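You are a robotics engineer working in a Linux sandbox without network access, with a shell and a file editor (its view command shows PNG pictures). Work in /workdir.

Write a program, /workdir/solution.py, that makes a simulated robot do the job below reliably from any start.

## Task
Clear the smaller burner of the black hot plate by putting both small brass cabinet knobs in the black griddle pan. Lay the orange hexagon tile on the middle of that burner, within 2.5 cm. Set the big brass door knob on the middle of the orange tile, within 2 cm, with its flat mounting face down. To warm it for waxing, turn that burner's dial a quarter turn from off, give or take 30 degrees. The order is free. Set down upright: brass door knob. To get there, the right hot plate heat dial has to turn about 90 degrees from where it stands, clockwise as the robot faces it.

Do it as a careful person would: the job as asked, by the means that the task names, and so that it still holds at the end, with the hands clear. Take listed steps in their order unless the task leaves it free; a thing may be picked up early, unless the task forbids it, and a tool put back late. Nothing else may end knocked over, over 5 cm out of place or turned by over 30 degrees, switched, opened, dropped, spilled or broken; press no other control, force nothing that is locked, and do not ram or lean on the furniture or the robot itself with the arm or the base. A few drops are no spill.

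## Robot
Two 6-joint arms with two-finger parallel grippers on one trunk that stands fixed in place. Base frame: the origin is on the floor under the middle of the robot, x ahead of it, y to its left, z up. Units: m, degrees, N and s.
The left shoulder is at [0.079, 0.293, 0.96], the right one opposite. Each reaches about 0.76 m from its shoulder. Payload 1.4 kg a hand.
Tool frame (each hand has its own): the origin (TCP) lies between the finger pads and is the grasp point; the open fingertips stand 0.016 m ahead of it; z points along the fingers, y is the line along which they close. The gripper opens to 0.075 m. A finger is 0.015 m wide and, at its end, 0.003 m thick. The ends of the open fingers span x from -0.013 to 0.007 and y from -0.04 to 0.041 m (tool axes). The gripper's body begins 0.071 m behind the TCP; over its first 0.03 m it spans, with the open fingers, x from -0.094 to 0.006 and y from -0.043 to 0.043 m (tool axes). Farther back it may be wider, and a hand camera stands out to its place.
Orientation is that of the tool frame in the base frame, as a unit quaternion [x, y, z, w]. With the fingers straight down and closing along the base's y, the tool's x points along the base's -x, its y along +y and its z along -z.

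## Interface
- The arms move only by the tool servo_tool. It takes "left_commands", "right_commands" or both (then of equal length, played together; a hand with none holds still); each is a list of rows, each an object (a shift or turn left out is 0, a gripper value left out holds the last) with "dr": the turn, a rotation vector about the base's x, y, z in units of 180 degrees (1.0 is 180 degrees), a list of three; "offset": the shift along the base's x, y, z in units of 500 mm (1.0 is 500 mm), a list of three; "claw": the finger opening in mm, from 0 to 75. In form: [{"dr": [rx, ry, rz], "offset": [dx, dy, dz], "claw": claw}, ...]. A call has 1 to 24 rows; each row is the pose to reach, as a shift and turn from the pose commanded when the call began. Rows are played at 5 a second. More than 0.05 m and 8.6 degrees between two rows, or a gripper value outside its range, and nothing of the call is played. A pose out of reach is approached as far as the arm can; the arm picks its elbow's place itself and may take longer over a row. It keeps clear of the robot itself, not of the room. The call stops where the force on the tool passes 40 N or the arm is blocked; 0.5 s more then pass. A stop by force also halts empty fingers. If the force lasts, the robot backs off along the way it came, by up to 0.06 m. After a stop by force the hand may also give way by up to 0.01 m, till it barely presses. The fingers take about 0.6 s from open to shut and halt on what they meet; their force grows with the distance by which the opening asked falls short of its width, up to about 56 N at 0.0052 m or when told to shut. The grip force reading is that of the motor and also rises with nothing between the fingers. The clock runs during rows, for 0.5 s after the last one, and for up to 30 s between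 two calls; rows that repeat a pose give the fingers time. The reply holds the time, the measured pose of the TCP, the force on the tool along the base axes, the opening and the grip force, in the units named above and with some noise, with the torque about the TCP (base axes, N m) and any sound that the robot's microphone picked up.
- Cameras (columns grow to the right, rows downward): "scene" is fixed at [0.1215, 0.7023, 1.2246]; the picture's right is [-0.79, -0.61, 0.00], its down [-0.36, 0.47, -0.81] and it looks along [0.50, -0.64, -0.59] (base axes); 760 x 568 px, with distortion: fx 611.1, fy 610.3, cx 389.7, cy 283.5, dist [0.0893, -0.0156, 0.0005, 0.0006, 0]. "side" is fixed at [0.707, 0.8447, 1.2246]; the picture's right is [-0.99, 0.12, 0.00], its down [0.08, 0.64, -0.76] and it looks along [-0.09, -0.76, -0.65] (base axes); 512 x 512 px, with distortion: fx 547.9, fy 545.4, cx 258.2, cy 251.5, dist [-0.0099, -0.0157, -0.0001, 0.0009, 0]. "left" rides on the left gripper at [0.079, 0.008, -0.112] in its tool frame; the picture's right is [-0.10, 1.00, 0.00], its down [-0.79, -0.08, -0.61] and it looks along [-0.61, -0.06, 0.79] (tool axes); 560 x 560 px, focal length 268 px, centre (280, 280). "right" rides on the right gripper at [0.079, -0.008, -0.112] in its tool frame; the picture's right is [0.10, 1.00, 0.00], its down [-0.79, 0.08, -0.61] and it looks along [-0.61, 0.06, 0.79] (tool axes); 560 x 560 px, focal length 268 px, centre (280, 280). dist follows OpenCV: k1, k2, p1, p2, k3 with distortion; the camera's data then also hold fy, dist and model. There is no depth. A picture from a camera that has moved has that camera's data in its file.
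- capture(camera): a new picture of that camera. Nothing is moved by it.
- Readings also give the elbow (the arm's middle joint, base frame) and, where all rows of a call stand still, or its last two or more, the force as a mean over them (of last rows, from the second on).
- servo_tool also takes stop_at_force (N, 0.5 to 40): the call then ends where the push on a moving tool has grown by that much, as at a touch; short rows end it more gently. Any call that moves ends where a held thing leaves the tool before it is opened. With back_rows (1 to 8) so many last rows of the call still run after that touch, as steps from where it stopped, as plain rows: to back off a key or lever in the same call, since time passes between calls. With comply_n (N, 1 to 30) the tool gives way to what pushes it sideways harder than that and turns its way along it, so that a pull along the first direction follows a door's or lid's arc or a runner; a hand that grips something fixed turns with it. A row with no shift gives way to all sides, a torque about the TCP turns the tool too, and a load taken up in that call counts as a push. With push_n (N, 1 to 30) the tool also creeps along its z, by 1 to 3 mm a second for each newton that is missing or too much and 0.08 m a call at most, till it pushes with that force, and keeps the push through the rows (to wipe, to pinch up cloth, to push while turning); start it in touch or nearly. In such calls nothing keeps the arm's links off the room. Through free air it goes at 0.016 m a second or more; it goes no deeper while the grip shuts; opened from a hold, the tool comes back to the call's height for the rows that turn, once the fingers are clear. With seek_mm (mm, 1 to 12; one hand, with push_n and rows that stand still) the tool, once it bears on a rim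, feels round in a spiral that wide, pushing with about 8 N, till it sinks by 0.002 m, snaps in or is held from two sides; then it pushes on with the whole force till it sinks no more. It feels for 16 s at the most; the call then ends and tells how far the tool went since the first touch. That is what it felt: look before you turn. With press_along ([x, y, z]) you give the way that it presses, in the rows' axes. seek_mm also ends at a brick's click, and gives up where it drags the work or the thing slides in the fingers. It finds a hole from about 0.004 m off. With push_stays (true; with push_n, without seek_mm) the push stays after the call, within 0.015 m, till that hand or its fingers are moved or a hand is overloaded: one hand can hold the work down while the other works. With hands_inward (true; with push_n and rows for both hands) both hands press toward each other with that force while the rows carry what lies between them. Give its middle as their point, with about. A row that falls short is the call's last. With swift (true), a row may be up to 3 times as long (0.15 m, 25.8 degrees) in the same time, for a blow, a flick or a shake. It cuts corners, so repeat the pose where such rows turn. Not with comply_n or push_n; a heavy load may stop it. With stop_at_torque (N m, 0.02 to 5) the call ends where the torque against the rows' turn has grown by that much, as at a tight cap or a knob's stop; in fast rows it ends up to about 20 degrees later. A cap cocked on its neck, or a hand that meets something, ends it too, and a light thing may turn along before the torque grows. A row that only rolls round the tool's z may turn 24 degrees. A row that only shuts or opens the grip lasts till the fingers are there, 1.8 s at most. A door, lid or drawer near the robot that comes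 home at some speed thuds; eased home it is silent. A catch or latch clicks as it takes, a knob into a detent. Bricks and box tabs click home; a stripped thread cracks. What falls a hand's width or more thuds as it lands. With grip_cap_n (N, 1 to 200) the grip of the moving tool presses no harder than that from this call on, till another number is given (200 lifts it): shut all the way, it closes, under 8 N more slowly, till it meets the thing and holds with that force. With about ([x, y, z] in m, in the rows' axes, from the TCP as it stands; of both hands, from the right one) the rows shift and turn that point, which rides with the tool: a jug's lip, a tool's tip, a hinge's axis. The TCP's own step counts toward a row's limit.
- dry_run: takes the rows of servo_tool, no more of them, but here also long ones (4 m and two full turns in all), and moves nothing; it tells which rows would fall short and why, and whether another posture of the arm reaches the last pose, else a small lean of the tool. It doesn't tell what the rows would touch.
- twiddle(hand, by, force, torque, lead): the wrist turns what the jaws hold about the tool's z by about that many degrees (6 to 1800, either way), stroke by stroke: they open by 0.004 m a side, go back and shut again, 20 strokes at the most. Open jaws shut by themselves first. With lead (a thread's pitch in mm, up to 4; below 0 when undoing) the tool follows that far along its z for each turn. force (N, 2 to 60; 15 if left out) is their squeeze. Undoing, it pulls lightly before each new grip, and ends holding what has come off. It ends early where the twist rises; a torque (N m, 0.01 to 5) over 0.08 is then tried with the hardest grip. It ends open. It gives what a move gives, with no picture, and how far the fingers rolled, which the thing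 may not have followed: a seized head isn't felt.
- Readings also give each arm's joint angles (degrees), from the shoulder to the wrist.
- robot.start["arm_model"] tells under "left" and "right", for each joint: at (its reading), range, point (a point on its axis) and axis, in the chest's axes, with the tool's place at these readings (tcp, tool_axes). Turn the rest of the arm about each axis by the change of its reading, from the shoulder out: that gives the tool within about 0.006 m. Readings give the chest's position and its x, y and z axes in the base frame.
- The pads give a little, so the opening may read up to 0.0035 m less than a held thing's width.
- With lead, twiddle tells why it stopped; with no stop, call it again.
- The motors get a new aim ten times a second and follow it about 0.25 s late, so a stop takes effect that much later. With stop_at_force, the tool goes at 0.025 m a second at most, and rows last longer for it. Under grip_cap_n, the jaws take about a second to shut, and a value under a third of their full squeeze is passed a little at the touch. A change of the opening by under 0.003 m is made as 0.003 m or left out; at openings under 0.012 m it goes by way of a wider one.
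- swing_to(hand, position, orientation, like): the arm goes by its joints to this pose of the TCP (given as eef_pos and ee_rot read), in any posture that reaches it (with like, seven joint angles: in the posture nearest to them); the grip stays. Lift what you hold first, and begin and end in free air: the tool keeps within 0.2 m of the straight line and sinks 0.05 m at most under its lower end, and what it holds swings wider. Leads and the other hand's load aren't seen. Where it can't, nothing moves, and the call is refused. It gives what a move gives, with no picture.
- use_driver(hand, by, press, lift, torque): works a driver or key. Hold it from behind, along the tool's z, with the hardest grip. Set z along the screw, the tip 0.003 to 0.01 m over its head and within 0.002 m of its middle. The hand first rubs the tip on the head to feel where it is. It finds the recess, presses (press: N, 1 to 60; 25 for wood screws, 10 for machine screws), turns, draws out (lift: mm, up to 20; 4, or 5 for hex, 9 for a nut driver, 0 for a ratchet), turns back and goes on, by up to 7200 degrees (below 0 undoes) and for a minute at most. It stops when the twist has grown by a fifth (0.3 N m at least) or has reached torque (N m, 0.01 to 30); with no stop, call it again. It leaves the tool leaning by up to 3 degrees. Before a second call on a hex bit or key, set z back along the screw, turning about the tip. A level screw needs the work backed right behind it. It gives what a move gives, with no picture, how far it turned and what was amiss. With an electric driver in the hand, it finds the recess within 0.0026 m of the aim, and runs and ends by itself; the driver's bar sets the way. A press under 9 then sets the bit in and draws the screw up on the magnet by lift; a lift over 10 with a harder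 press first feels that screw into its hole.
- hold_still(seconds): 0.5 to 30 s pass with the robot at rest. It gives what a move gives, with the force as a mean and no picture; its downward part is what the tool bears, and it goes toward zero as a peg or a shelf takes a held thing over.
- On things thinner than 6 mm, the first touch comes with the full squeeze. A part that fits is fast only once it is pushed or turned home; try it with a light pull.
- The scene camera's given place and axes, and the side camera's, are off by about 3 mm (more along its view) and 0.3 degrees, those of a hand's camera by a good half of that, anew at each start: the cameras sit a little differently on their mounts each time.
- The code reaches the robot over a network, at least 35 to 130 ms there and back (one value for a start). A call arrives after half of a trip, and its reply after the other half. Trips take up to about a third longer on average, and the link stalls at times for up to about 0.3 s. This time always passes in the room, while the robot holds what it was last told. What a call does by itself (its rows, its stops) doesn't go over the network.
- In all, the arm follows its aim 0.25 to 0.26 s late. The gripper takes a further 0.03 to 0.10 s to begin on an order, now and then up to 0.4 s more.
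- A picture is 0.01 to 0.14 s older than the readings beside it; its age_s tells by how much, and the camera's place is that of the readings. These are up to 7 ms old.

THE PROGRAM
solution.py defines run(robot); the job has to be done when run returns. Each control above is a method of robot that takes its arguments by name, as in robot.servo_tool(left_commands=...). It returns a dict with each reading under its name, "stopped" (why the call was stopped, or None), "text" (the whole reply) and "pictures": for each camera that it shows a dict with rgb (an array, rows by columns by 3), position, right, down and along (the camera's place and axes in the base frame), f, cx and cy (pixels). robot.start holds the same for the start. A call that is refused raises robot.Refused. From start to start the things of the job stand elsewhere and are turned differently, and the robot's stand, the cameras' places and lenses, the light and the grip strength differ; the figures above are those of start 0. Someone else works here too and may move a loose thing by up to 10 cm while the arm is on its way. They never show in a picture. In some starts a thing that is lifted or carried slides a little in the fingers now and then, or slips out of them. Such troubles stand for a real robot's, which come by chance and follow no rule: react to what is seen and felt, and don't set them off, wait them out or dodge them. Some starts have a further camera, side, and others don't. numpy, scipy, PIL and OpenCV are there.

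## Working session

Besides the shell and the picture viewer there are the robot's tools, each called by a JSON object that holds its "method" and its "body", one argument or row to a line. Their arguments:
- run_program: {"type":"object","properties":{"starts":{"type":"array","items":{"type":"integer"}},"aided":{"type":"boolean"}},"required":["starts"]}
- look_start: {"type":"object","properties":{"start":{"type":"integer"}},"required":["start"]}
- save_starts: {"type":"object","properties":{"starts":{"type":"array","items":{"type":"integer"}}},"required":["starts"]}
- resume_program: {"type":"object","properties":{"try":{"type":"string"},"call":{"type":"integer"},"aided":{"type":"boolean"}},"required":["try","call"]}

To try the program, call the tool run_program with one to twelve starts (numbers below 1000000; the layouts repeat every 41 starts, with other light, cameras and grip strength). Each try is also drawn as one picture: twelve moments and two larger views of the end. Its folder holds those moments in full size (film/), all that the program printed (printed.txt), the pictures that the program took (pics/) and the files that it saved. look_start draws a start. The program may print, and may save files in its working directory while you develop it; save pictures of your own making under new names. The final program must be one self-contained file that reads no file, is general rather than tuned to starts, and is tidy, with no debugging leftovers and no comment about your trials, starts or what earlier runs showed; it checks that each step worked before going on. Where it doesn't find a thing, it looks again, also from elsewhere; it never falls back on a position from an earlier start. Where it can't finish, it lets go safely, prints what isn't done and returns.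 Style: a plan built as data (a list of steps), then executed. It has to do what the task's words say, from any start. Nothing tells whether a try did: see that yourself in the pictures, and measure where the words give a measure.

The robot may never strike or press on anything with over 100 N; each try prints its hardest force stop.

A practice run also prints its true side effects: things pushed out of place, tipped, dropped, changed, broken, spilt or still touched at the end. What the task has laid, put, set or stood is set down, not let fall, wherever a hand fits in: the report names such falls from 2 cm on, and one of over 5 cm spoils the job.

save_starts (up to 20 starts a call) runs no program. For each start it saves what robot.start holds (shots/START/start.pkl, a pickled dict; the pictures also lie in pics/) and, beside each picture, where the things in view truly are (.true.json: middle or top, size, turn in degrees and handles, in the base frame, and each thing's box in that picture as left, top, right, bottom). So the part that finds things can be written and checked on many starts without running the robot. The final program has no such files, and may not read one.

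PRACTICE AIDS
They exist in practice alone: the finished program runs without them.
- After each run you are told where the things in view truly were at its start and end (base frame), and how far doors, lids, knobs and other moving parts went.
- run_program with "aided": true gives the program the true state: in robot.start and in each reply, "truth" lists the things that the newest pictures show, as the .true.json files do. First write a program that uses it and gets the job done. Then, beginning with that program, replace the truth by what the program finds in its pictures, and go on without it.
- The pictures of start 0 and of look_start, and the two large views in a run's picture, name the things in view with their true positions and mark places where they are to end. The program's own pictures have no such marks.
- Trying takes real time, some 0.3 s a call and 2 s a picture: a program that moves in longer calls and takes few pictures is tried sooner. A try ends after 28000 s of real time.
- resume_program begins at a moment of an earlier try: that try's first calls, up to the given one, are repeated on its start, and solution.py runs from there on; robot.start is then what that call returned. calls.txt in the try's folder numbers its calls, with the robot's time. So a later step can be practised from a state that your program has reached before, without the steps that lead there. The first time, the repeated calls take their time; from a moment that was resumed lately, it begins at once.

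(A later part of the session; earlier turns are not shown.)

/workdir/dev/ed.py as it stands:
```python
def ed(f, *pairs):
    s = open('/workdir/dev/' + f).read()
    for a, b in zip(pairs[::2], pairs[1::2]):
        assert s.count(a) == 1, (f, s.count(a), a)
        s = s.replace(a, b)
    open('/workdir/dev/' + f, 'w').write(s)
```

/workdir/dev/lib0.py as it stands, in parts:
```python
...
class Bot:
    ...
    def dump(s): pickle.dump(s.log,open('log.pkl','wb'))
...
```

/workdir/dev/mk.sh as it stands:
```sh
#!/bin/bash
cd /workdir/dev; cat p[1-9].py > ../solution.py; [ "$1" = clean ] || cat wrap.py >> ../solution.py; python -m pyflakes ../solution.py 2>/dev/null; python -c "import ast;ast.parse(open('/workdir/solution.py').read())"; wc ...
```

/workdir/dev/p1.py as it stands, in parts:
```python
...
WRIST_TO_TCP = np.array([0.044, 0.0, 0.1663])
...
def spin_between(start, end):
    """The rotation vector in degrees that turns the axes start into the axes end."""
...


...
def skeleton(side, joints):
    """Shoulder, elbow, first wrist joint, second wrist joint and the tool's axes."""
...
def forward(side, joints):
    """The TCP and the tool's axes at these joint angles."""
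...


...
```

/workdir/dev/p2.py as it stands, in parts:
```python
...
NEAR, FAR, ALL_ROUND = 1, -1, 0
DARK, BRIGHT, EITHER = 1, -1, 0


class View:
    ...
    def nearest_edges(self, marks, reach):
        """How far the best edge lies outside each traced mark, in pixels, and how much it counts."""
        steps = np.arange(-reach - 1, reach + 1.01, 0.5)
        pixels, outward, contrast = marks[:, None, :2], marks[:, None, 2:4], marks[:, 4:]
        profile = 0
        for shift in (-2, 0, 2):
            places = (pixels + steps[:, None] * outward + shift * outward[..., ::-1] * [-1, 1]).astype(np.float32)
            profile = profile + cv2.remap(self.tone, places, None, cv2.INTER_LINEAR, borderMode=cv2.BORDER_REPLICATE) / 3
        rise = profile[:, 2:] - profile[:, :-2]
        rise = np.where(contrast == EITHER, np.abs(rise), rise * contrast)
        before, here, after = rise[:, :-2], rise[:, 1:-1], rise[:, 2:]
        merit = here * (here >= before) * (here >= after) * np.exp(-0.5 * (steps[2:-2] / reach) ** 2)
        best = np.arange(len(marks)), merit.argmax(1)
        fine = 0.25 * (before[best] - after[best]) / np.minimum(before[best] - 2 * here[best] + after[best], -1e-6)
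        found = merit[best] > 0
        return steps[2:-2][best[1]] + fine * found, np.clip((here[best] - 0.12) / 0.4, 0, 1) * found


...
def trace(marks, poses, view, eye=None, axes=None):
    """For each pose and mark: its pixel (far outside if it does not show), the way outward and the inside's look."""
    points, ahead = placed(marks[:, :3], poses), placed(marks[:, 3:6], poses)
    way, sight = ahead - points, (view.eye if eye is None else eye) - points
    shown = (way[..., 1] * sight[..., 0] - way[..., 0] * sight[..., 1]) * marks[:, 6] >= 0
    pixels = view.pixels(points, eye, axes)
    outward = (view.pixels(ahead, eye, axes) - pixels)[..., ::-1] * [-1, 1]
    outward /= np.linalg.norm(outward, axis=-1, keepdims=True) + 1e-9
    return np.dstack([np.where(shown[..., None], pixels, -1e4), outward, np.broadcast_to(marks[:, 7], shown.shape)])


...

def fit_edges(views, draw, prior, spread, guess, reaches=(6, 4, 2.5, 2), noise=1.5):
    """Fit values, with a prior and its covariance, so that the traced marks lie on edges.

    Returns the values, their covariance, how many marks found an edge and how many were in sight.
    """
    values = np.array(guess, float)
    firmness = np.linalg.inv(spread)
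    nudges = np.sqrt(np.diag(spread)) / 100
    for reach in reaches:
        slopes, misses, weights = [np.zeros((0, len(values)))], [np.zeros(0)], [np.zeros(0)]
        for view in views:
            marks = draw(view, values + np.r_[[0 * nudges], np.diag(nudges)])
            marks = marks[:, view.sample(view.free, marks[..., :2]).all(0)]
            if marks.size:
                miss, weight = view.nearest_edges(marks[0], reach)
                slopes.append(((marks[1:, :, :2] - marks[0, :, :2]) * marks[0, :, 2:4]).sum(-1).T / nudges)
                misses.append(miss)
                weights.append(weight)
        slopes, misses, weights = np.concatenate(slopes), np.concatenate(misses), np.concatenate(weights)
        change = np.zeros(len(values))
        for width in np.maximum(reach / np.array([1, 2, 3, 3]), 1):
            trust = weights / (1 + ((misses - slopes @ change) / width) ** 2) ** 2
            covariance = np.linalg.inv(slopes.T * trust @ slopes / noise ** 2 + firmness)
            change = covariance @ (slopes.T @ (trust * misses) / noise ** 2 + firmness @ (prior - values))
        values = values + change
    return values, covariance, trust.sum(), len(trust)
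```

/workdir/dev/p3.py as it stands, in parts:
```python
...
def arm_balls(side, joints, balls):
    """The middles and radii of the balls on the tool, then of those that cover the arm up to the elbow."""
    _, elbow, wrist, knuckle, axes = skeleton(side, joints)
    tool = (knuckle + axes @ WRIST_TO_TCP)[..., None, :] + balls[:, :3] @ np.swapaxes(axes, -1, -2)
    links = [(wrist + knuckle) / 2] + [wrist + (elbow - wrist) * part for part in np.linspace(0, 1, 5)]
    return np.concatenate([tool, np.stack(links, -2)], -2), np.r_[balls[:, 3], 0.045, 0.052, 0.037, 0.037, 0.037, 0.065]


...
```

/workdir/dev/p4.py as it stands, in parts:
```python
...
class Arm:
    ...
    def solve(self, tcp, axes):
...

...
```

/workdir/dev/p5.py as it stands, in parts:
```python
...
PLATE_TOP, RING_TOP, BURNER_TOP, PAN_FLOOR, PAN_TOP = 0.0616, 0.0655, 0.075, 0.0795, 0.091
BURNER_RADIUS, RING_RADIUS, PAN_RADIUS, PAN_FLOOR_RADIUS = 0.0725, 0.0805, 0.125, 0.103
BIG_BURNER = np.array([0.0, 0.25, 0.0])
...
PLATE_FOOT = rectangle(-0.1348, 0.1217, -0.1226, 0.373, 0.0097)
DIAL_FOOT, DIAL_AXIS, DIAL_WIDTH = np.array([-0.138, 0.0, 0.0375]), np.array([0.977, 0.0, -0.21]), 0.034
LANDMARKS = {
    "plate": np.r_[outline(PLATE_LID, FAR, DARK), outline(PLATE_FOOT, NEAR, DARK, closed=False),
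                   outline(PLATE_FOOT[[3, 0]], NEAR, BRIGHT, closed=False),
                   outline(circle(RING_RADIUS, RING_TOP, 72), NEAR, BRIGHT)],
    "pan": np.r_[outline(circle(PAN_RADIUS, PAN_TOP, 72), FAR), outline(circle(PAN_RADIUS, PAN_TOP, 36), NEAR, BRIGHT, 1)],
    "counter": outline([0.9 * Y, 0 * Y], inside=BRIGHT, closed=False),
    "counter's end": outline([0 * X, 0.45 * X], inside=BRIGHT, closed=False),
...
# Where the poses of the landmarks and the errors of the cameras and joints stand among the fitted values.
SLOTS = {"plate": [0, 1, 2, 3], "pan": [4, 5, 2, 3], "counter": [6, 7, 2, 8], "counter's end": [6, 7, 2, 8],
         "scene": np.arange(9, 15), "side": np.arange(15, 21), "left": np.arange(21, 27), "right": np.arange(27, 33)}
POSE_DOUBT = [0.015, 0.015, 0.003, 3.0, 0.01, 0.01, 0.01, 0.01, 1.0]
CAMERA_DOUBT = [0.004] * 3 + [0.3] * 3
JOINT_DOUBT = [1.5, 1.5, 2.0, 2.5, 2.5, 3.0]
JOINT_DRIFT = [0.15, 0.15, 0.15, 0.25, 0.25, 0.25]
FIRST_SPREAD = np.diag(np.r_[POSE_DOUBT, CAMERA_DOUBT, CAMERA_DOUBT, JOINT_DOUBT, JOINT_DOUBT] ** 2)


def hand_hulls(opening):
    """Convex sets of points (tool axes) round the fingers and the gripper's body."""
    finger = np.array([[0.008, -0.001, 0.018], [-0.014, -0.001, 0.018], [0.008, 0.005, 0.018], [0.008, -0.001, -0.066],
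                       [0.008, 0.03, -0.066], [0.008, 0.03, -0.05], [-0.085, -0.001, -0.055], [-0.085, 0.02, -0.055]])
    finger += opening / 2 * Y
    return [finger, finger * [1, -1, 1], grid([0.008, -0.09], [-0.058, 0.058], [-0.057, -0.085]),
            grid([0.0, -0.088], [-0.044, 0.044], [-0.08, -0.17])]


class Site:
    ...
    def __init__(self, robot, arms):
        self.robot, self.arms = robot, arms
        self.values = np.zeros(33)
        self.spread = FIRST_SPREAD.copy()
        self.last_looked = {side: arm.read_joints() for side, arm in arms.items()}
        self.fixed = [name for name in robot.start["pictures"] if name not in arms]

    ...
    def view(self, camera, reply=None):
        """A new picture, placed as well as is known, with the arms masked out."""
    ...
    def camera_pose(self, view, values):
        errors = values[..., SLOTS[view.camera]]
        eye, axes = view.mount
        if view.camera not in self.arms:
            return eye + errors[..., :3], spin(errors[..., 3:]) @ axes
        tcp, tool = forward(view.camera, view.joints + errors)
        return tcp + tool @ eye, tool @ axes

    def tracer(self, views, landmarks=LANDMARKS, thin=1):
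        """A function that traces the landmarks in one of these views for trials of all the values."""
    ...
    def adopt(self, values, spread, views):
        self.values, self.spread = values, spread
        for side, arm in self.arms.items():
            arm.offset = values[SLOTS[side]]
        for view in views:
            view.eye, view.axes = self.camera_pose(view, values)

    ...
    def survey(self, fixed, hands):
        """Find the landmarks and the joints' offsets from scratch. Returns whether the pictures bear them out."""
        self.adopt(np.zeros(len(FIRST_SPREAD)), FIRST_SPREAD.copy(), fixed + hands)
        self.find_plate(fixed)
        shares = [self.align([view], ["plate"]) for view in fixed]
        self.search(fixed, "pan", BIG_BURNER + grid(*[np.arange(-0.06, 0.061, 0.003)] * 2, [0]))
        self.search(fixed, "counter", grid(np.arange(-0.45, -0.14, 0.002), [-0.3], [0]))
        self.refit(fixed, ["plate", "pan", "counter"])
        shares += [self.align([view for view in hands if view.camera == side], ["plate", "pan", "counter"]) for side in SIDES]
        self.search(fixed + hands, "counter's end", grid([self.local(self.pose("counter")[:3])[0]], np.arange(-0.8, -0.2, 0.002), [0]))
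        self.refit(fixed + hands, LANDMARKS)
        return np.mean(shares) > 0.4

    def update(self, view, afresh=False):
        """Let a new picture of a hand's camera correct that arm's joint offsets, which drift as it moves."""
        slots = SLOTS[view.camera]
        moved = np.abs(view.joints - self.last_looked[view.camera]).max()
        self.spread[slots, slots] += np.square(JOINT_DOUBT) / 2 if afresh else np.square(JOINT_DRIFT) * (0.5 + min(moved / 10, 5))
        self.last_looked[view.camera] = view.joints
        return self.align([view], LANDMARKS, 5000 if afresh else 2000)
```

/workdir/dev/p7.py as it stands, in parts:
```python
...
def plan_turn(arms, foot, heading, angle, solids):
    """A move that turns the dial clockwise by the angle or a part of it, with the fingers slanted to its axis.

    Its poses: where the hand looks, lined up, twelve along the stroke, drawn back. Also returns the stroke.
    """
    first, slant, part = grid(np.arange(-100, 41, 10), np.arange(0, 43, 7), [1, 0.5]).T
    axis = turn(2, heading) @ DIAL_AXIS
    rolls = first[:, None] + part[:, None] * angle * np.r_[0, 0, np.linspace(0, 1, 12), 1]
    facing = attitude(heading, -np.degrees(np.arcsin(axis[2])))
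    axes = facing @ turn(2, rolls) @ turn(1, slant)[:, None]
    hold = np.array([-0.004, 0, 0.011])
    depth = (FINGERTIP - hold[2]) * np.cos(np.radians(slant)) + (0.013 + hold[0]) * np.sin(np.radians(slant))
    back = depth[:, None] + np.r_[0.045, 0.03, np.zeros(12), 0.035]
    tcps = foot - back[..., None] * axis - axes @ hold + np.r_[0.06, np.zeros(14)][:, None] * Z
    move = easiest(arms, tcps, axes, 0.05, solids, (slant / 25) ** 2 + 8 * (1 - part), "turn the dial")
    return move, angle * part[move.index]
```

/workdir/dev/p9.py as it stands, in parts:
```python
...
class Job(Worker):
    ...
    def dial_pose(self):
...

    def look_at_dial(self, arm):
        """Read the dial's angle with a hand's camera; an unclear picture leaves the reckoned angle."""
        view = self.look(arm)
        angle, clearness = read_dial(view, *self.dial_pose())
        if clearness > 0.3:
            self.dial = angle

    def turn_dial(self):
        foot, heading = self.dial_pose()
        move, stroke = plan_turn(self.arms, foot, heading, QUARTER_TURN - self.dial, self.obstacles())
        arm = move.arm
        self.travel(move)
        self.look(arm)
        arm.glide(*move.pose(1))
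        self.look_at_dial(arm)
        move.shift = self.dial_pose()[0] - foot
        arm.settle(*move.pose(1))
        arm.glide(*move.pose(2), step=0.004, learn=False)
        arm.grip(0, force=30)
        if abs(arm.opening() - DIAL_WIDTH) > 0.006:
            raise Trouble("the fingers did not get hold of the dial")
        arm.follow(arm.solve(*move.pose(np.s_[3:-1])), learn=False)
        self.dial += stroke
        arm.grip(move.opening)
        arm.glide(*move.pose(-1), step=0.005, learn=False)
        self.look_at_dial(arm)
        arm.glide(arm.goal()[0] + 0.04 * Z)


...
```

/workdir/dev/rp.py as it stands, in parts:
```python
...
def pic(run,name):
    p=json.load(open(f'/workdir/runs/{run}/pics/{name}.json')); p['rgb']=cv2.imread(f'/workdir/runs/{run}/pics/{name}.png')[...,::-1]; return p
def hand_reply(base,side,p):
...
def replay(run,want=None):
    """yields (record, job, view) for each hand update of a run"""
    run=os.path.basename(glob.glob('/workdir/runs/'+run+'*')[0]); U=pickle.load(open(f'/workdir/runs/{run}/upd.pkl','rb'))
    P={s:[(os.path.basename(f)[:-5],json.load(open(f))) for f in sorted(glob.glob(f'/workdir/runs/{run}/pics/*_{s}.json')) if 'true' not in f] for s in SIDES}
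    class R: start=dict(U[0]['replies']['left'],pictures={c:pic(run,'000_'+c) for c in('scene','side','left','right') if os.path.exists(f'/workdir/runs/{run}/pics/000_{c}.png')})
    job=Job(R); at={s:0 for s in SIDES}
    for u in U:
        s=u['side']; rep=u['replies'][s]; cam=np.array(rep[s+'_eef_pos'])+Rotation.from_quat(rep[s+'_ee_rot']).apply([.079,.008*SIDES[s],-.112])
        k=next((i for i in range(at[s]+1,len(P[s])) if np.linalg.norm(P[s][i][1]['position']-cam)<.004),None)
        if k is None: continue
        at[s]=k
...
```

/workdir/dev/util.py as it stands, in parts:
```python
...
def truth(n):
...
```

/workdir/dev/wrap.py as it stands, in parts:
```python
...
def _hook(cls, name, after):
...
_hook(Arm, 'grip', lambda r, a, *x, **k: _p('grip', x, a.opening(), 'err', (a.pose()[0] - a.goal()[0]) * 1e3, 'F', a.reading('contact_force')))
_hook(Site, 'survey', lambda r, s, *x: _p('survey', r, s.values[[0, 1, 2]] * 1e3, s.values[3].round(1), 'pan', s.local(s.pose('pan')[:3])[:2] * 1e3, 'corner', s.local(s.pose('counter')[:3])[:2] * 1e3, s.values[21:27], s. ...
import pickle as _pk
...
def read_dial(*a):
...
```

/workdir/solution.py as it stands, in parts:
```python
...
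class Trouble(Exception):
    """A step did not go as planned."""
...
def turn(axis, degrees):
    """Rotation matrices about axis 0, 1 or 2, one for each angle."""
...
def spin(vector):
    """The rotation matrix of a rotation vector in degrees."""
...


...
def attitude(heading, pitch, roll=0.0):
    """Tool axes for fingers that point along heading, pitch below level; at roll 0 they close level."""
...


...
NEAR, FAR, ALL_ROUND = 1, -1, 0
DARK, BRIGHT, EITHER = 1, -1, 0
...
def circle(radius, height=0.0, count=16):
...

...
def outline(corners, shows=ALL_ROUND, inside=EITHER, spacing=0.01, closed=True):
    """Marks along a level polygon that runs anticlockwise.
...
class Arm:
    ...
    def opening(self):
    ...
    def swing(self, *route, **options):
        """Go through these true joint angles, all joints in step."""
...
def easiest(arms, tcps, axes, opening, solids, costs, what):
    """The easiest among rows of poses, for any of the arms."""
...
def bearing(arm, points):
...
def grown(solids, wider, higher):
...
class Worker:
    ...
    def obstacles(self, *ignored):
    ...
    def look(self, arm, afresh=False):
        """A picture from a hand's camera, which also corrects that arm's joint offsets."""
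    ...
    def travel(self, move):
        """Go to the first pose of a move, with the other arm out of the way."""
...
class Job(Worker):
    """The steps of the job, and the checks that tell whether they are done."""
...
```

View /workdir/dev/c1.png

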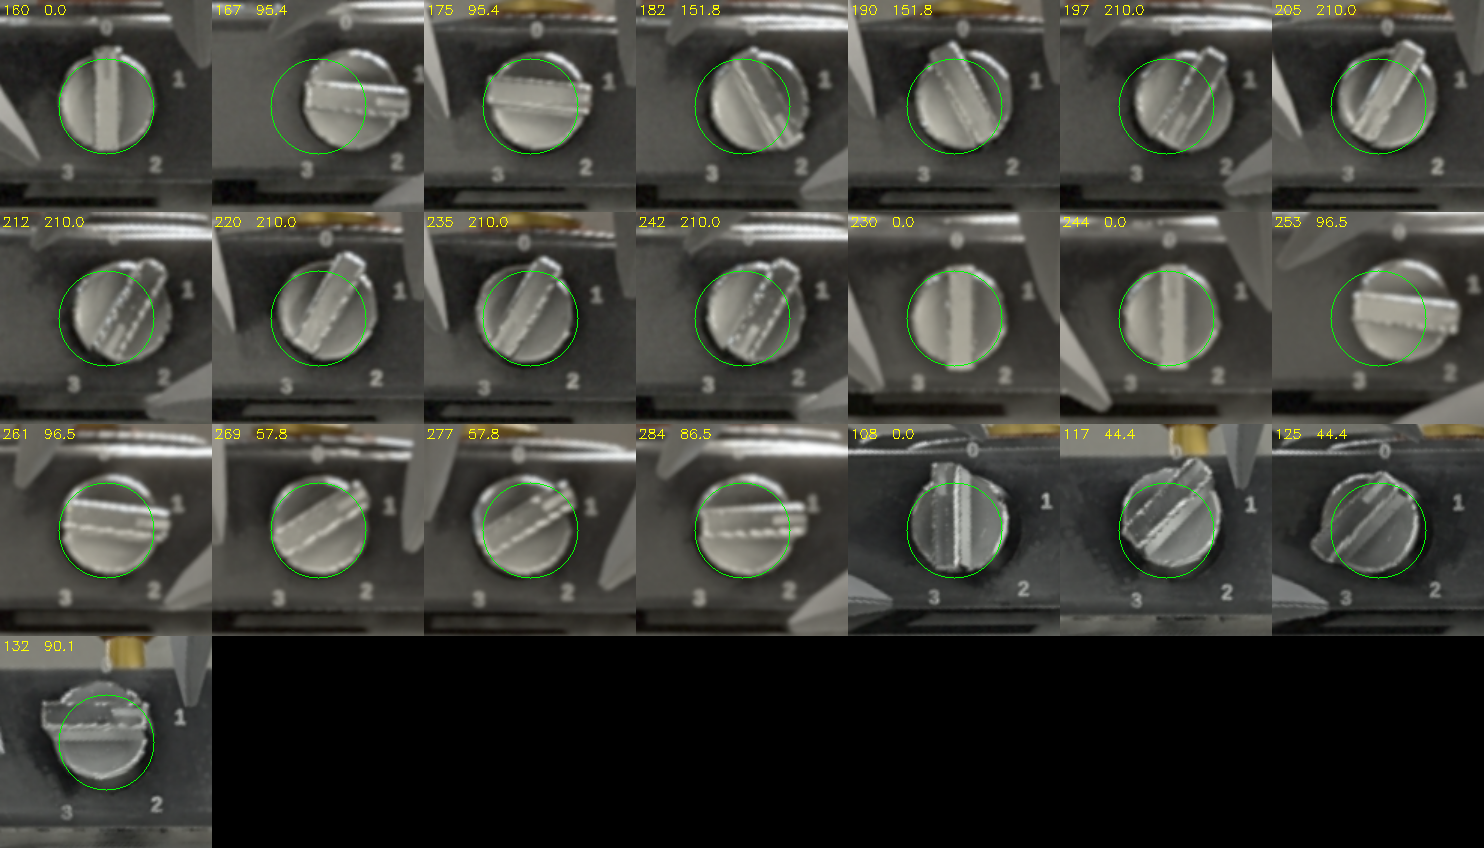

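```bash
cd /workdir/dev && python - <<'E'
from ed import ed
ed('p5.py',
'''DIAL_FOOT, DIAL_AXIS, DIAL_WIDTH = np.array([-0.138, 0.0, 0.0375]), np.array([0.977, 0.0, -0.21]), 0.034
''','''DIAL_FOOT, DIAL_AXIS, DIAL_WIDTH = np.array([-0.138, 0.0, 0.0375]), np.array([0.977, 0.0, -0.21]), 0.034
DIAL_RIM = DIAL_FOOT + circle(0.016, count=24) @ turn(1, -78).T
''',
'''outline(circle(RING_RADIUS, RING_TOP, 72), NEAR, BRIGHT)],
''','''outline(circle(RING_RADIUS, RING_TOP, 72), NEAR, BRIGHT)],
    "dials": np.r_[outline(DIAL_RIM, inside=BRIGHT), outline(DIAL_RIM + BIG_BURNER, inside=BRIGHT)],
''',
'''SLOTS = {"plate": [0, 1, 2, 3], "pan"''','''SLOTS = {"plate": [0, 1, 2, 3], "dials": [0, 1, 2, 3], "pan"''')
E
./mk.sh; cat >> ../solution.py <<'E'
def _run(robot):
    job = Job(robot); job.survey(); rng = np.random.default_rng(1); site = job.site
    for arm in job.arms:
        n = 0
        while n < 45:
            point = site.point([-0.08, rng.uniform(-.1, .15), .04])
            axes = attitude(bearing(arm, point) + rng.uniform(-45, 45), rng.uniform(15, 90), rng.choice([0, rng.uniform(-100, 100), rng.uniform(-100, 100)]))
            tcp = point - axes @ ([0.079, 0, -0.112] + rng.uniform(.22, .36) * np.array([-0.3, 0, 0.95]))
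            try:
                m = easiest([arm], tcp[None, None], axes[None, None], .075, grown(job.obstacles(), .02, .03), np.zeros(1), 'x')
                if m.cost > 1 or (tcp + axes @ [.079, 0, -.112])[2] < .6: continue
                job.travel(m)
            except Trouble as e: continue
            job.look(arm, True); n += 1
            if n % 3 == 0:
                arm.swing(arm.target + arm.offset - 1.5 * np.sign(arm.sense)); job.look(arm, True)
E
```

```text
1647 ../solution.py
```

{"method": "run_program", "body": {
  "starts": [10,13],
  "aided": true
}}

```text
start 10: the program ran to its end; ended at 516 s after 259 calls; force stops 0; side effects: none; picture: runs/021_start10/film.png
truly, at the start (base frame, m): cabinet knob middle [0.54, 0.03, 0.527], turned 180.0 degrees; griddle pan middle [0.636, 0.217, 0.537], turned -30.0 degrees; cabinet knob middle [0.6, 0.05, 0.527], turned 180.0 degrees; hexagon floor tile middle [0.45, -0.22, 0.493], turned 180.0 degrees; right plate top [0.59, 0.015, 0.515], turned -90.0 degrees; brass door knob middle [0.579, -0.286, 0.472], turned 13.0 degrees; right hot plate heat dial middle [0.449, 0.015, 0.479], turned to 210.0 degrees (shut 210.0, open 0.0); soda cup middle [0.48, -0.475, 0.815], turned 180.0 degrees; finish nail box middle [0.45, -0.22, 0.465], turned 180.0 degrees; left hot plate heat dial middle [0.449, 0.265, 0.479], turned to 210.0 degrees (shut 210.0, open 0.0); hot plate middle [0.585, 0.14, 0.477], turned -90.0 degrees
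truly, at the end (base frame, m): cabinet knob middle [0.592, 0.012, 0.527], turned 168.0 degrees; griddle pan middle [0.636, 0.217, 0.537], turned -30.0 degrees; cabinet knob middle [0.6, 0.05, 0.527], turned 180.0 degrees; hexagon floor tile middle [0.45, -0.22, 0.493], turned 180.0 degrees; right plate top [0.59, 0.015, 0.515], turned -90.0 degrees; brass door knob middle [0.579, -0.286, 0.472], turned 13.0 degrees; right hot plate heat dial middle [0.449, 0.015, 0.479], turned to 210.0 degrees (shut 210.0, open 0.0); finish nail box middle [0.45, -0.22, 0.465], turned 180.0 degrees; hot plate middle [0.585, 0.14, 0.477], turned -90.0 degrees
truly, parts that move: right hot plate heat dial turns from 210 (shut) to 0 (open) degrees: 210 at the start, 210 to 210 on the way, 210 at the end; left hot plate heat dial turns from 210 (shut) to 0 (open) degrees: 210 at the start, 210 to 210 on the way, 210 at the end
 0.60 True [ 0.5  0.2  0.5 -0.7  0.3 -1.3]
   [209] travel right c0.0 h30 p51 i0 err [-2.3  0.1 -0.5]
   [210] update 0.51 True [ 0.6 -0.2  0.9 -0.5  0.2 -1.3]
   [211] travel right c0.0 h27 p43 i0 err [-0.2 -3.8 -2.5]
   [212] update 0.46 True [ 0.2  0.5  0.1 -0.6 -0.  -1.9]
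   [214] travel right c0.0 h66 p70 i0 err [-0.5  1.5  1.9]
   [215] update 0.59 True [-0.3 -0.2  0.5  0.2 -0.3 -2.2]
   [217] update 0.63 True [-0.7 -0.2  0.3  0.3 -0.5 -2.2]
   [218] travel right c0.0 h36 p75 i0 err [ 0.1  0.9 -0.3]
   [219] update 0.66 True [ 0.2 -0.2  0.7 -0.3 -0.3 -1.6]
   [220] travel right c0.0 h30 p75 i0 err [-1.6 -1.9 -2.6]
   [221] update 0.58 True [ 0.4 -0.4  1.2 -0.6  0.1 -1.2]
   [222] travel right c0.0 h62 p81 i0 err [-1.2  0.5 -1. ]
   [223] update 0.59 True [ 0.2 -0.3  1.  -0.6 -0.3 -1.6]
   [225] update 0.54 True [-0.  -0.4  0.9 -0.6 -0.3 -1.6]
   [226] travel right c0.0 h8 p71 i0 err [ 0.4  2.2 -0.2]
   [227] update 0.64 True [-0.1 -0.2  1.3 -1.  -0.5 -1.6]
   [228] travel right c0.0 h27 p71 i0 err [-2.8 -2.5 -2.4]
   [229] update 0.70 True [ 0.1 -0.3  1.6 -1.3  0.  -1.4]
   [230] travel right c0.0 h47 p77 i0 err [ 0.2 -0.5 -0.3]
   [231] update 0.61 True [-0.3 -0.7  1.8 -1.2 -0.4 -2. ]
   [233] update 0.65 True [-0.1 -0.7  1.8 -1.4 -0.3 -1.7]
   [234] travel right c0.0 h73 p47 i0 err [ 0.8 -1.7 -0. ]
   [235] update 0.65 True [-0.9 -0.2  0.4  0.7 -0.7 -2.4]
   [236] travel right c0.0 h67 p85 i0 err [ 1.8  0.4 -1.3]
   [237] update 0.62 True [-0.3  0.4 -0.6  0.7 -0.4 -1.8]
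   [239] travel right c0.0 h58 p46 i0 err [-2.3 -2.  -1.4]
   [240] update 0.56 True [ 0.8 -0.2  1.1 -0.6  0.7 -1.2]
   [242] update 0.53 True [ 0.5 -0.   1.1 -1.   0.7 -1.2]
   [243] travel right c0.0 h71 p65 i0 err [-0.5 -0.8 -2.1]
   [244] update 0.57 True [-0.2 -0.2  1.  -0.3 -0.4 -1.9]
   [245] travel right c0.0 h31 p65 i0 err [2.9 2.3 2.8]
   [246] update 0.58 True [-0.6 -0.3  0.6  0.2 -1.  -2. ]
   [247] travel right c0.0 h21 p54 i0 err [-1.4 -0.8 -0.8]
   [248] update 0.45 True [-0.4  0.9 -0.3 -0.4 -1.4 -2.1]
   [250] update 0.47 True [-0.6  1.1 -0.3 -1.1 -1.1 -1.9]
   [251] travel right c0.0 h2 p44 i0 err [-0.3 -2.4  0.8]
   [252] update 0.52 True [ 0.4  0.8 -0.3 -0.2  0.1 -1.4]
   [253] travel right c0.0 h64 p61 i0 err [ 0.9 -0.2 -0.5]
   [254] update 0.62 True [-0.2 -0.1  0.   0.6 -0.4 -2.1]
   [256] travel right c0.0 h57 p55 i0 err [ 0.4 -0.4 -0.9]
   [257] update 0.65 True [ 0.1 -0.5  0.8  0.   0.1 -1.5]
   [259] update 0.60 True [ 0.4 -0.2  0.9 -0.4  0.3 -1.5]
cpu 150

start 13: the program ran to its end; ended at 548 s after 262 calls; force stops 0; side effects: none; picture: runs/021_start13/film.png
truly, at the start (base frame, m): cabinet knob middle [0.54, 0.08, 0.527], turned 180.0 degrees; griddle pan middle [0.636, 0.267, 0.537], turned -30.0 degrees; cabinet knob middle [0.6, 0.1, 0.527], turned 180.0 degrees; hexagon floor tile middle [0.45, -0.17, 0.493], turned 180.0 degrees; right plate top [0.59, 0.065, 0.515], turned -90.0 degrees; brass door knob middle [0.55, -0.211, 0.472], turned -29.0 degrees; right hot plate heat dial middle [0.449, 0.065, 0.479], turned to 210.0 degrees (shut 210.0, open 0.0); soda cup middle [0.48, -0.425, 0.815], turned 180.0 degrees; finish nail box middle [0.45, -0.17, 0.465], turned 180.0 degrees; takeout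 box middle [0.65, -0.46, 0.77], turned -90.0 degrees; left hot plate heat dial middle [0.449, 0.315, 0.479], turned to 210.0 degrees (shut 210.0, open 0.0); hot plate middle [0.585, 0.19, 0.477], turned -90.0 degrees
truly, at the end (base frame, m): cabinet knob middle [0.578, 0.029, 0.527], turned -175.0 degrees; griddle pan middle [0.636, 0.267, 0.537], turned -30.0 degrees; cabinet knob middle [0.6, 0.1, 0.527], turned 180.0 degrees; hexagon floor tile middle [0.45, -0.17, 0.493], turned 180.0 degrees; right plate top [0.59, 0.065, 0.515], turned -90.0 degrees; brass door knob middle [0.55, -0.211, 0.472], turned -29.0 degrees; right hot plate heat dial middle [0.449, 0.065, 0.479], turned to 210.0 degrees (shut 210.0, open 0.0); hot plate middle [0.585, 0.19, 0.477], turned -90.0 degrees; left hot plate heat dial middle [0.449, 0.315, 0.479], turned to 210.0 degrees (shut 210.0, open 0.0); finish nail box middle [0.45, -0.17, 0.465], turned 180.0 degrees
truly, parts that move: right hot plate heat dial turns from 210 (shut) to 0 (open) degrees: 210 at the start, 210 to 210 on the way, 210 at the end; left hot plate heat dial turns from 210 (shut) to 0 (open) degrees: 210 at the start, 210 to 210 on the way, 210 at the end; microwave door turns from 0 (shut) to 100 (open) degrees: 0 at the start, 0 to 0 on the way, 0 at the end
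   [212] update 0.55 True [-1.9  2.6 -2.8  1.6 -0.8  3.8]
   [213] travel right c0.0 h66 p81 i0 err [-1.2 -1.3 -2.2]
   [214] update 0.58 True [-1.8  2.5 -2.7  1.7 -1.   4. ]
   [215] travel right c0.0 h12 p71 i0 err [-0.7 -1.4 -0.4]
   [216] update 0.58 True [-2.6  2.2 -2.1  1.7 -1.5  3.3]
   [217] travel right c0.0 h30 p71 i0 err [-1.3 -1.2 -0.3]
   [218] update 0.69 True [-2.2  2.1 -1.2  0.9 -0.9  3.6]
   [220] update 0.68 True [-1.9  1.9 -1.2  0.8 -1.1  3.7]
   [221] travel right c0.0 h51 p77 i0 err [ 0.6  0.3 -1.1]
   [222] update 0.59 True [-2.8  2.  -1.6  1.4 -1.5  3. ]
   [223] travel right c0.0 h75 p47 i0 err [-1.6 -1.6 -1.2]
   [224] update 0.63 True [-2.7  1.7 -1.9  3.  -1.8  3. ]
   [225] travel right c0.3 h70 p85 i0 err [1.  1.3 0.2]
   [226] update 0.57 True [-2.5  2.4 -2.5  1.5 -1.5  3.9]
   [228] update 0.60 True [-1.8  3.1 -3.9  2.6 -0.9  3.9]
   [230] travel right c0.0 h60 p46 i0 err [ 1.8 -0.   0.9]
   [231] update 0.64 True [-2.   1.7 -1.8  2.6 -1.2  3.6]
   [232] travel right c0.0 h74 p65 i0 err [ 0.9  0.9 -0. ]
   [233] update 0.59 True [-2.3  2.5 -3.5  3.4 -1.4  3.5]
   [234] travel right c0.0 h34 p65 i0 err [-0.2 -0.8 -0.8]
   [235] update 0.58 True [-2.7  2.1 -1.9  1.9 -1.9  3.3]
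   [237] update 0.59 True [-2.3  2.  -1.7  1.7 -1.9  3.3]
   [238] travel right c0.0 h25 p54 i0 err [0.5 1.4 1.7]
   [239] update 0.51 True [-2.5  2.5 -2.   0.9 -2.1  3.3]
   [240] travel right c0.0 h5 p44 i0 err [0.9 2.6 1.8]
   [241] update 0.50 True [-2.4  2.5 -1.6  0.2 -1.3  3.1]
   [242] travel right c0.0 h68 p61 i0 err [ 0.2 -0.6 -0.2]
   [243] update 0.71 True [-2.3  2.  -2.5  2.9 -1.5  3.5]
   [245] update 0.71 True [-2.6  2.  -2.9  3.3 -1.5  3.4]
   [247] travel right c0.0 h60 p55 i0 err [ 0.  -1.2 -0.9]
   [248] update 0.59 True [-2.4  2.2 -3.6  3.8 -1.4  3.5]
   [249] travel right c0.0 h64 p61 i0 err [0.8 0.1 1. ]
   [250] update 0.52 True [-2.2  1.7 -2.7  3.5 -1.4  3.6]
   [251] travel right c0.0 h7 p63 i0 err [-1.5  0.6 -1.5]
   [252] update 0.61 True [-2.1  2.7 -2.2  1.6 -0.9  4. ]
   [254] update 0.55 True [-1.9  2.5 -2.2  1.4 -0.7  3.8]
   [255] travel right c0.0 h33 p71 i0 err [1.3 0.6 0.5]
   [256] update 0.58 True [-2.   2.  -1.4  1.1 -1.3  3.8]
   [257] travel right c0.0 h32 p41 i0 err [-2.3 -3.1 -1.8]
   [258] update 0.50 True [-3.5  2.2 -2.5  1.7 -3.1  2.8]
   [259] travel right c0.0 h47 p59 i0 err [0.4 0.9 0.7]
   [260] update 0.61 True [-2.6  1.9 -1.4  1.7 -1.9  3.5]
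   [262] update 0.62 True [-2.3  1.8 -1.4  1.8 -1.7  3.3]
cpu 149
```

```bash
cd /workdir/dev && cat > c1.py <<'E'
from rp import *
out=[]
for run in sys.argv[2:]:
    U=pickle.load(open(glob.glob('/workdir/runs/'+run+'*')[0]+'/upd.pkl','rb')); V=U[-1]['values']
    for u,job,v in replay(run):
        s=job.site; k=SLOTS[u['side']]; val=V.copy(); val[k]=u['off']; sp=np.eye(33)*1e-10; sp[k,k]=4.
        x,C,found,sought=fit_edges([v],s.tracer([v]),val,sp,val,(4,3,2)); A=np.linalg.inv(C[np.ix_(k,k)])-np.eye(6)/4
        out.append(dict(run=run,n=u['n'],side=u['side'],q=u['q'],sense=u['sense'],load=u['load'],th=x[k],A=A,r=found/(sought+10),found=found))
pickle.dump(out,open(sys.argv[1],'wb')); print(len(out))
E
export OMP_NUM_THREADS=1; python c1.py m10.pkl 021_start10 & python c1.py m13.pkl 021_start13; wait
cat > c2.py <<'E'
from ld import *
import pickle
np.set_printoptions(precision=2,suppress=True,linewidth=220)
D=[d for f in sys.argv[1:] for d in pickle.load(open(f,'rb')) if d['r']>.35]
def torques(side,q):
    def h(q):
        sh,el,wr,kn,ax=skeleton(side,q); tcp=kn+ax@WRIST_TO_TCP
        return np.stack([(tcp+ax@[-.035,0,-.11])[...,2],((wr+kn)/2)[...,2],((el+wr)/2)[...,2],((el+sh)/2)[...,2]],-1)
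    return -((h(q+.01*np.eye(6))-h(q))/np.radians(.01))@[1,.5,.8,.8]
for d in D:
    d['tau']=torques(d['side'],d['q']); w,E=np.linalg.eigh(d['A']); w=np.maximum(w,1e-6); d['W']=(E*np.sqrt(1/(1/w+.05**2))).T
feats={'tau':lambda d:d['tau']/[1,.5,.3,.1,.1,.01],'sense':lambda d:d['sense'],'sgn':lambda d:np.tanh(d['tau']/[1,.02,.02,.01,.01,.002]),'q':lambda d:d['q']/90,'sin':lambda d:np.sin(np.radians(d['q'])),'cos':lambda d:np.cos(np.radians(d['q']))}
def fit(ds,names,mount=True):
    Xs=[];ys=[]
    for d in ds:
        B=[np.eye(6)]+[np.diag(feats[n](d)) for n in names]
        if mount:
            t,R=forward(d['side'],d['q']); t2,R2=forward(d['side'],d['q']+.01*np.eye(6)); c=[.079,0,-.112]
            J=np.c_[((t2+R2@c)-(t+R@c))*1000@R,spin_between(R,R2)@R].T*100; B.append(np.linalg.solve(J.T@J+1e-3*np.eye(6),J.T))
        Xs.append(d['W']@np.hstack(B)); ys.append(d['W']@d['th'])
    Xs=np.array(Xs); ys=np.array(ys); w=np.ones(len(ds)); pr=np.diag(1/np.r_[[5]*6,[3]*6*len(names),([2,2,2,.2,.2,.2] if mount else [])])
    for _ in range(5):
        x=np.linalg.lstsq(np.r_[np.concatenate(Xs*w[:,None,None]),pr],np.r_[(ys*w[:,None]).ravel(),np.zeros(len(pr))],rcond=None)[0]; r=np.linalg.norm(Xs@x-ys,axis=1); w=1/np.sqrt(1+(r/(2*np.median(r)))**2)
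    return x,r
for key in sorted({(d['run'],d['side']) for d in D}):
    ds=[d for d in D if (d['run'],d['side'])==key]; print(key,len(ds))
    for names in ([],['tau'],['sense'],['sgn'],['sin','cos'],['tau','sense'],['tau','sense','sgn'],['tau','sense','sgn','sin','cos']):
        x,r=fit(ds,names); print('  ',names,'med %.1f p90 %.1f'%(np.median(r),np.percentile(r,90)),*( [x[6*i:6*i+6] for i in range(1,len(names)+1)] if 1<len(names)<4 and 'sin' not in names else []))
E
python c2.py m10.pkl m13.pkl
```

```text
120
120
('021_start10', 'left') 60
   [] med 4.5 p90 6.4
   ['tau'] med 4.1 p90 6.0
   ['sense'] med 3.3 p90 5.3
   ['sgn'] med 4.2 p90 6.2
   ['sin', 'cos'] med 4.2 p90 5.4
   ['tau', 'sense'] med 3.0 p90 4.8 [-0.    0.31  0.13  0.65 -0.12 -0.2 ] [-0.19 -0.05  0.01 -0.02 -0.05 -0.04]
   ['tau', 'sense', 'sgn'] med 2.9 p90 4.5 [-0.    0.38  0.02  0.4   0.32 -0.44] [-0.19 -0.05  0.01 -0.02 -0.05 -0.04] [ 0.   -0.01  0.05  1.01 -0.07  0.1 ]
   ['tau', 'sense', 'sgn', 'sin', 'cos'] med 2.6 p90 4.1
('021_start10', 'right') 59
   [] med 4.2 p90 5.9
   ['tau'] med 3.8 p90 5.4
   ['sense'] med 3.2 p90 5.6
   ['sgn'] med 4.0 p90 5.7
   ['sin', 'cos'] med 3.8 p90 5.6
   ['tau', 'sense'] med 2.7 p90 5.3 [0.   0.33 0.01 0.59 1.06 0.25] [-0.15 -0.04 -0.   -0.   -0.03 -0.03]
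   ['tau', 'sense', 'sgn'] med 2.6 p90 5.3 [-0.    0.32  0.    0.65  1.01  0.39] [-0.15 -0.04 -0.    0.   -0.03 -0.03] [-0.   -0.17  0.16 -0.14  0.01 -0.06]
   ['tau', 'sense', 'sgn', 'sin', 'cos'] med 2.6 p90 5.0
('021_start13', 'left') 58
   [] med 5.1 p90 8.1
   ['tau'] med 4.8 p90 8.2
   ['sense'] med 4.5 p90 6.4
   ['sgn'] med 5.0 p90 8.0
   ['sin', 'cos'] med 4.6 p90 7.3
   ['tau', 'sense'] med 4.3 p90 6.4 [-0.    0.43 -0.15  0.53  0.11 -0.38] [-0.2  -0.03 -0.02 -0.01 -0.05 -0.06]
   ['tau', 'sense', 'sgn'] med 4.1 p90 6.4 [-0.    0.48 -0.26  0.33 -0.03 -0.65] [-0.2  -0.03 -0.02 -0.01 -0.05 -0.06] [-0.   -0.26  0.07  0.15  0.02  0.12]
   ['tau', 'sense', 'sgn', 'sin', 'cos'] med 3.3 p90 5.8
('021_start13', 'right') 60
   [] med 5.9 p90 7.8
   ['tau'] med 5.4 p90 7.2
   ['sense'] med 5.6 p90 7.2
   ['sgn'] med 5.7 p90 7.9
   ['sin', 'cos'] med 5.4 p90 7.4
   ['tau', 'sense'] med 5.2 p90 6.9 [0.   0.01 0.49 0.96 0.53 0.  ] [-0.11 -0.03  0.05  0.05 -0.01 -0.07]
   ['tau', 'sense', 'sgn'] med 5.1 p90 6.6 [ 0.   -0.    0.47  0.87  1.99 -0.12] [-0.12 -0.03  0.05  0.04 -0.02 -0.07] [ 0.    0.41  0.02  0.38 -0.25  0.06]
   ['tau', 'sense', 'sgn', 'sin', 'cos'] med 4.5 p90 6.6
```

```bash
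cd /workdir/dev && python - <<'E'
from ed import ed
ed('p2.py',
'''    """For each pose and mark: its pixel (far outside if it does not show), the way outward and the inside's look."""''',
'''    """For each pose and mark: its pixel (far outside if hidden), the way outward, the inside's look, pixels a metre."""''',
'''    return np.dstack([np.where(shown[..., None], pixels, -1e4), outward, np.broadcast_to(marks[:, 7], shown.shape)])''',
'''    return np.dstack([np.where(shown[..., None], pixels, -1e4), outward, np.broadcast_to(marks[:, 7], shown.shape),
                      view.focal[0] / np.linalg.norm(sight, axis=-1)])''',
'marks[:, None, 2:4], marks[:, 4:]','marks[:, None, 2:4], marks[:, 4:5]',
'''reaches=(6, 4, 2.5, 2), noise=1.5):''','''reaches=(6, 4, 2.5, 2)):''',
'''        slopes, misses, weights = [np.zeros((0, len(values)))], [np.zeros(0)], [np.zeros(0)]
''','''        found = [np.zeros((0, len(values) + 3))]
''',
'''                miss, weight = view.nearest_edges(marks[0], reach)
                slopes.append(((marks[1:, :, :2] - marks[0, :, :2]) * marks[0, :, 2:4]).sum(-1).T / nudges)
                misses.append(miss)
                weights.append(weight)
        slopes, misses, weights = np.concatenate(slopes), np.concatenate(misses), np.concatenate(weights)
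        change = np.zeros(len(values))
        for width in np.maximum(reach / np.array([1, 2, 3, 3]), 1):
            trust = weights / (1 + ((misses - slopes @ change) / width) ** 2) ** 2
            covariance = np.linalg.inv(slopes.T * trust @ slopes / noise ** 2 + firmness)
            change = covariance @ (slopes.T @ (trust * misses) / noise ** 2 + firmness @ (prior - values))
''','''                slopes = ((marks[1:, :, :2] - marks[0, :, :2]) * marks[0, :, 2:4]).sum(-1).T / nudges
                found.append(np.column_stack([*view.nearest_edges(marks[0], reach + 1), marks[0, :, 5], slopes]))
        found = np.concatenate(found)
        misses, weights, scales, slopes = *found[:, :3].T, found[:, 3:]
        change = np.zeros(len(values))
        for width in np.maximum(reach / np.array([1, 2, 3, 3]), 1):
            trust = weights / (1 + ((misses - slopes @ change) / np.maximum(width, SHAPE_DOUBT * scales)) ** 2) ** 2
            pull = slopes.T * trust / (1 + (MARK_DOUBT * scales) ** 2)
            covariance = np.linalg.inv(pull @ slopes + firmness)
            change = covariance @ (pull @ misses + firmness @ (prior - values))
''',
'''DARK, BRIGHT, EITHER = 1, -1, 0
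''','''DARK, BRIGHT, EITHER = 1, -1, 0
SHAPE_DOUBT, MARK_DOUBT = 0.0012, 0.003
''')
ed('p5.py',
'''"left": np.arange(21, 27), "right": np.arange(27, 33)}''','''"left": np.arange(21, 27), "right": np.arange(27, 33),
         "left play": np.arange(33, 39), "right play": np.arange(39, 45)}''',
'''JOINT_DRIFT = [0.15, 0.15, 0.15, 0.25, 0.25, 0.25]
FIRST_SPREAD = np.diag(np.r_[POSE_DOUBT, CAMERA_DOUBT, CAMERA_DOUBT, JOINT_DOUBT, JOINT_DOUBT] ** 2)''',
'''JOINT_PLAY = [0.2, 0.2, 0.25, 0.35, 0.3, 0.3]
FIRST_SPREAD = np.diag(np.r_[POSE_DOUBT, 2 * CAMERA_DOUBT, 2 * JOINT_DOUBT, 2 * JOINT_PLAY] ** 2)''',
'np.zeros(33)','np.zeros(len(FIRST_SPREAD))',
'''        errors = values[..., SLOTS[view.camera]]
        eye, axes = view.mount
        if view.camera not in self.arms:
            return eye + errors[..., :3], spin(errors[..., 3:]) @ axes
        tcp, tool = forward(view.camera, view.joints + errors)
''','''        eye, axes = view.mount
        if view.camera not in self.arms:
            errors = values[..., SLOTS[view.camera]]
            return eye + errors[..., :3], spin(errors[..., 3:]) @ axes
        tcp, tool = forward(view.camera, view.joints + joint_offsets(view.camera, values))
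''',
'arm.offset = values[SLOTS[side]]','arm.offset = joint_offsets(side, values)',
'''def hand_hulls(opening):''','''def joint_offsets(side, values):
    """What the true joint angles have beyond the read ones: a lasting part, and one that changes with the posture."""
    return values[..., SLOTS[side]] + values[..., SLOTS[f"{side} play"]]


def hand_hulls(opening):''',
'''        """Let a new picture of a hand's camera correct that arm's joint offsets, which drift as it moves."""
        slots = SLOTS[view.camera]
        moved = np.abs(view.joints - self.last_looked[view.camera]).max()
        self.spread[slots, slots] += np.square(JOINT_DOUBT) / 2 if afresh else np.square(JOINT_DRIFT) * (0.5 + min(moved / 10, 5))
        self.last_looked[view.camera] = view.joints
''','''        """Let a new picture of a hand's camera correct that arm's joint offsets; afresh, little is taken as known."""
        lasting, play = SLOTS[view.camera], SLOTS[f"{view.camera} play"]
        kept = np.ones(len(self.values))
        kept[play] = 0.8 * np.exp(-np.abs(view.joints - self.last_looked[view.camera]).max() / 30)
        self.values = kept * self.values
        self.spread = self.spread * np.outer(kept, kept) + FIRST_SPREAD * (1 - kept ** 2)
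        self.spread[lasting, lasting] += afresh * np.square(JOINT_DOUBT) / 2
        self.last_looked[view.camera] = view.joints
''')
ed('p3.py','0.045, 0.052, 0.037, 0.037, 0.037, 0.065]','0.045, 0.052, 0.04, 0.044, 0.052, 0.065]')
ed('p9.py',
'''        view = self.look(arm)
        angle, clearness = read_dial(view, *self.dial_pose())
        if clearness > 0.3:
            self.dial = angle
''','''        view = self.look(arm)
        angle, clearness = read_dial(view, *self.dial_pose())
        if clearness > 0.45:
            self.dial += (angle - self.dial + 110) % 180 - 110
''',
'''        foot, heading = self.dial_pose()
        move, stroke''','''        """Turn the dial by what it lacks, or by half of that where the wrist can't do more."""
        (foot, heading), reckoned = self.dial_pose(), self.dial
        move, stroke''',
'''        move.shift = self.dial_pose()[0] - foot
''','''        if abs(self.dial - reckoned) > 12:
            raise Trouble("the dial does not stand as reckoned")
        move.shift = self.dial_pose()[0] - foot
''',
'''        if abs(arm.opening() - DIAL_WIDTH) > 0.006:''','''        if not 0.004 < arm.opening() < DIAL_WIDTH + 0.006:''')
ed('p7.py','back = depth[:, None] + np.r_[0.045, 0.03, np.zeros(12), 0.035]','back = depth[:, None] + np.r_[0.045, 0.03, np.full(12, -0.003), 0.035]')
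ed('wrap.py',"s.values[21:27], s.values[27:]))","s.values[21:27], s.values[27:33]))")
E
./mk.sh; cat > sweep.py <<'E'
_J = []
_hook(Job, '__init__', lambda r, j, *a: _J.append(j))
_run0 = _run
def _run(robot):
    _run0(robot); job = _J[0]; rng = np.random.default_rng(1); site = job.site; print('SWEEP', _P.n)
    import io, contextlib
    for arm in job.arms:
        n = 0
        while n < 22:
            point = site.point([-0.08, rng.uniform(-.1, .15), .04])
            axes = attitude(bearing(arm, point) + rng.uniform(-45, 45), rng.uniform(15, 90), rng.choice([0, rng.uniform(-100, 100), rng.uniform(-100, 100)]))
            tcp = point - axes @ ([0.079, 0, -0.112] + rng.uniform(.22, .36) * np.array([-0.3, 0, 0.95]))
            with contextlib.redirect_stdout(io.StringIO()):
                try:
                    m = easiest([arm], tcp[None, None], axes[None, None], .075, grown(job.obstacles(), .02, .03), np.zeros(1), 'x')
                    if m.cost > 1 or (tcp + axes @ [.079, 0, -.112])[2] < .6: continue
                    job.travel(m)
                except Trouble as e: continue
                job.look(arm, n == 0); n += 1
E
cat >> wrap.py <<'E'
_run1 = run
def run(robot):
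    _run1(robot); print(' ' * 2500)
E
./mk.sh; cat sweep.py >> ../solution.py; OMP_NUM_THREADS=1 python t15.py "range(0,8)" 2>&1 | tail -9; cat t15.py | head -20
```

```text
1661 ../solution.py
1664 ../solution.py
Traceback (most recent call last):
  File "/workdir/dev/t15.py", line 6, in <module>
    box,sc=find_box(tile,F+H); print(n,ok,round(sh,2),(tile.middle-c-R@[-.14,-.235,.4935])*1e3,round((box.heading-heading_of(R[:,0])+90)%180-90,1),np.sort(sc),flush=True)
    ^^^^^^
TypeError: cannot unpack non-iterable Solid object
from ld import *
for n in eval(sys.argv[1]):
    r=Fake(n,n%2==0); arms={s:Arm(r,s) for s in SIDES}; S=Site(r,arms); c,R=frame(n)
    F=[S.view(k) for k in S.fixed]; H=[S.view(k) for k in arms]; ok=S.survey(F,H)
    tile=make_things()[0]; so=list(S.solids().values()); (tile.middle,tile.axes),sh=find(tile,F+H,so,[S.pose('plate')[2]+.05])
    box,sc=find_box(tile,F+H); print(n,ok,round(sh,2),(tile.middle-c-R@[-.14,-.235,.4935])*1e3,round((box.heading-heading_of(R[:,0])+90)%180-90,1),np.sort(sc),flush=True)
```

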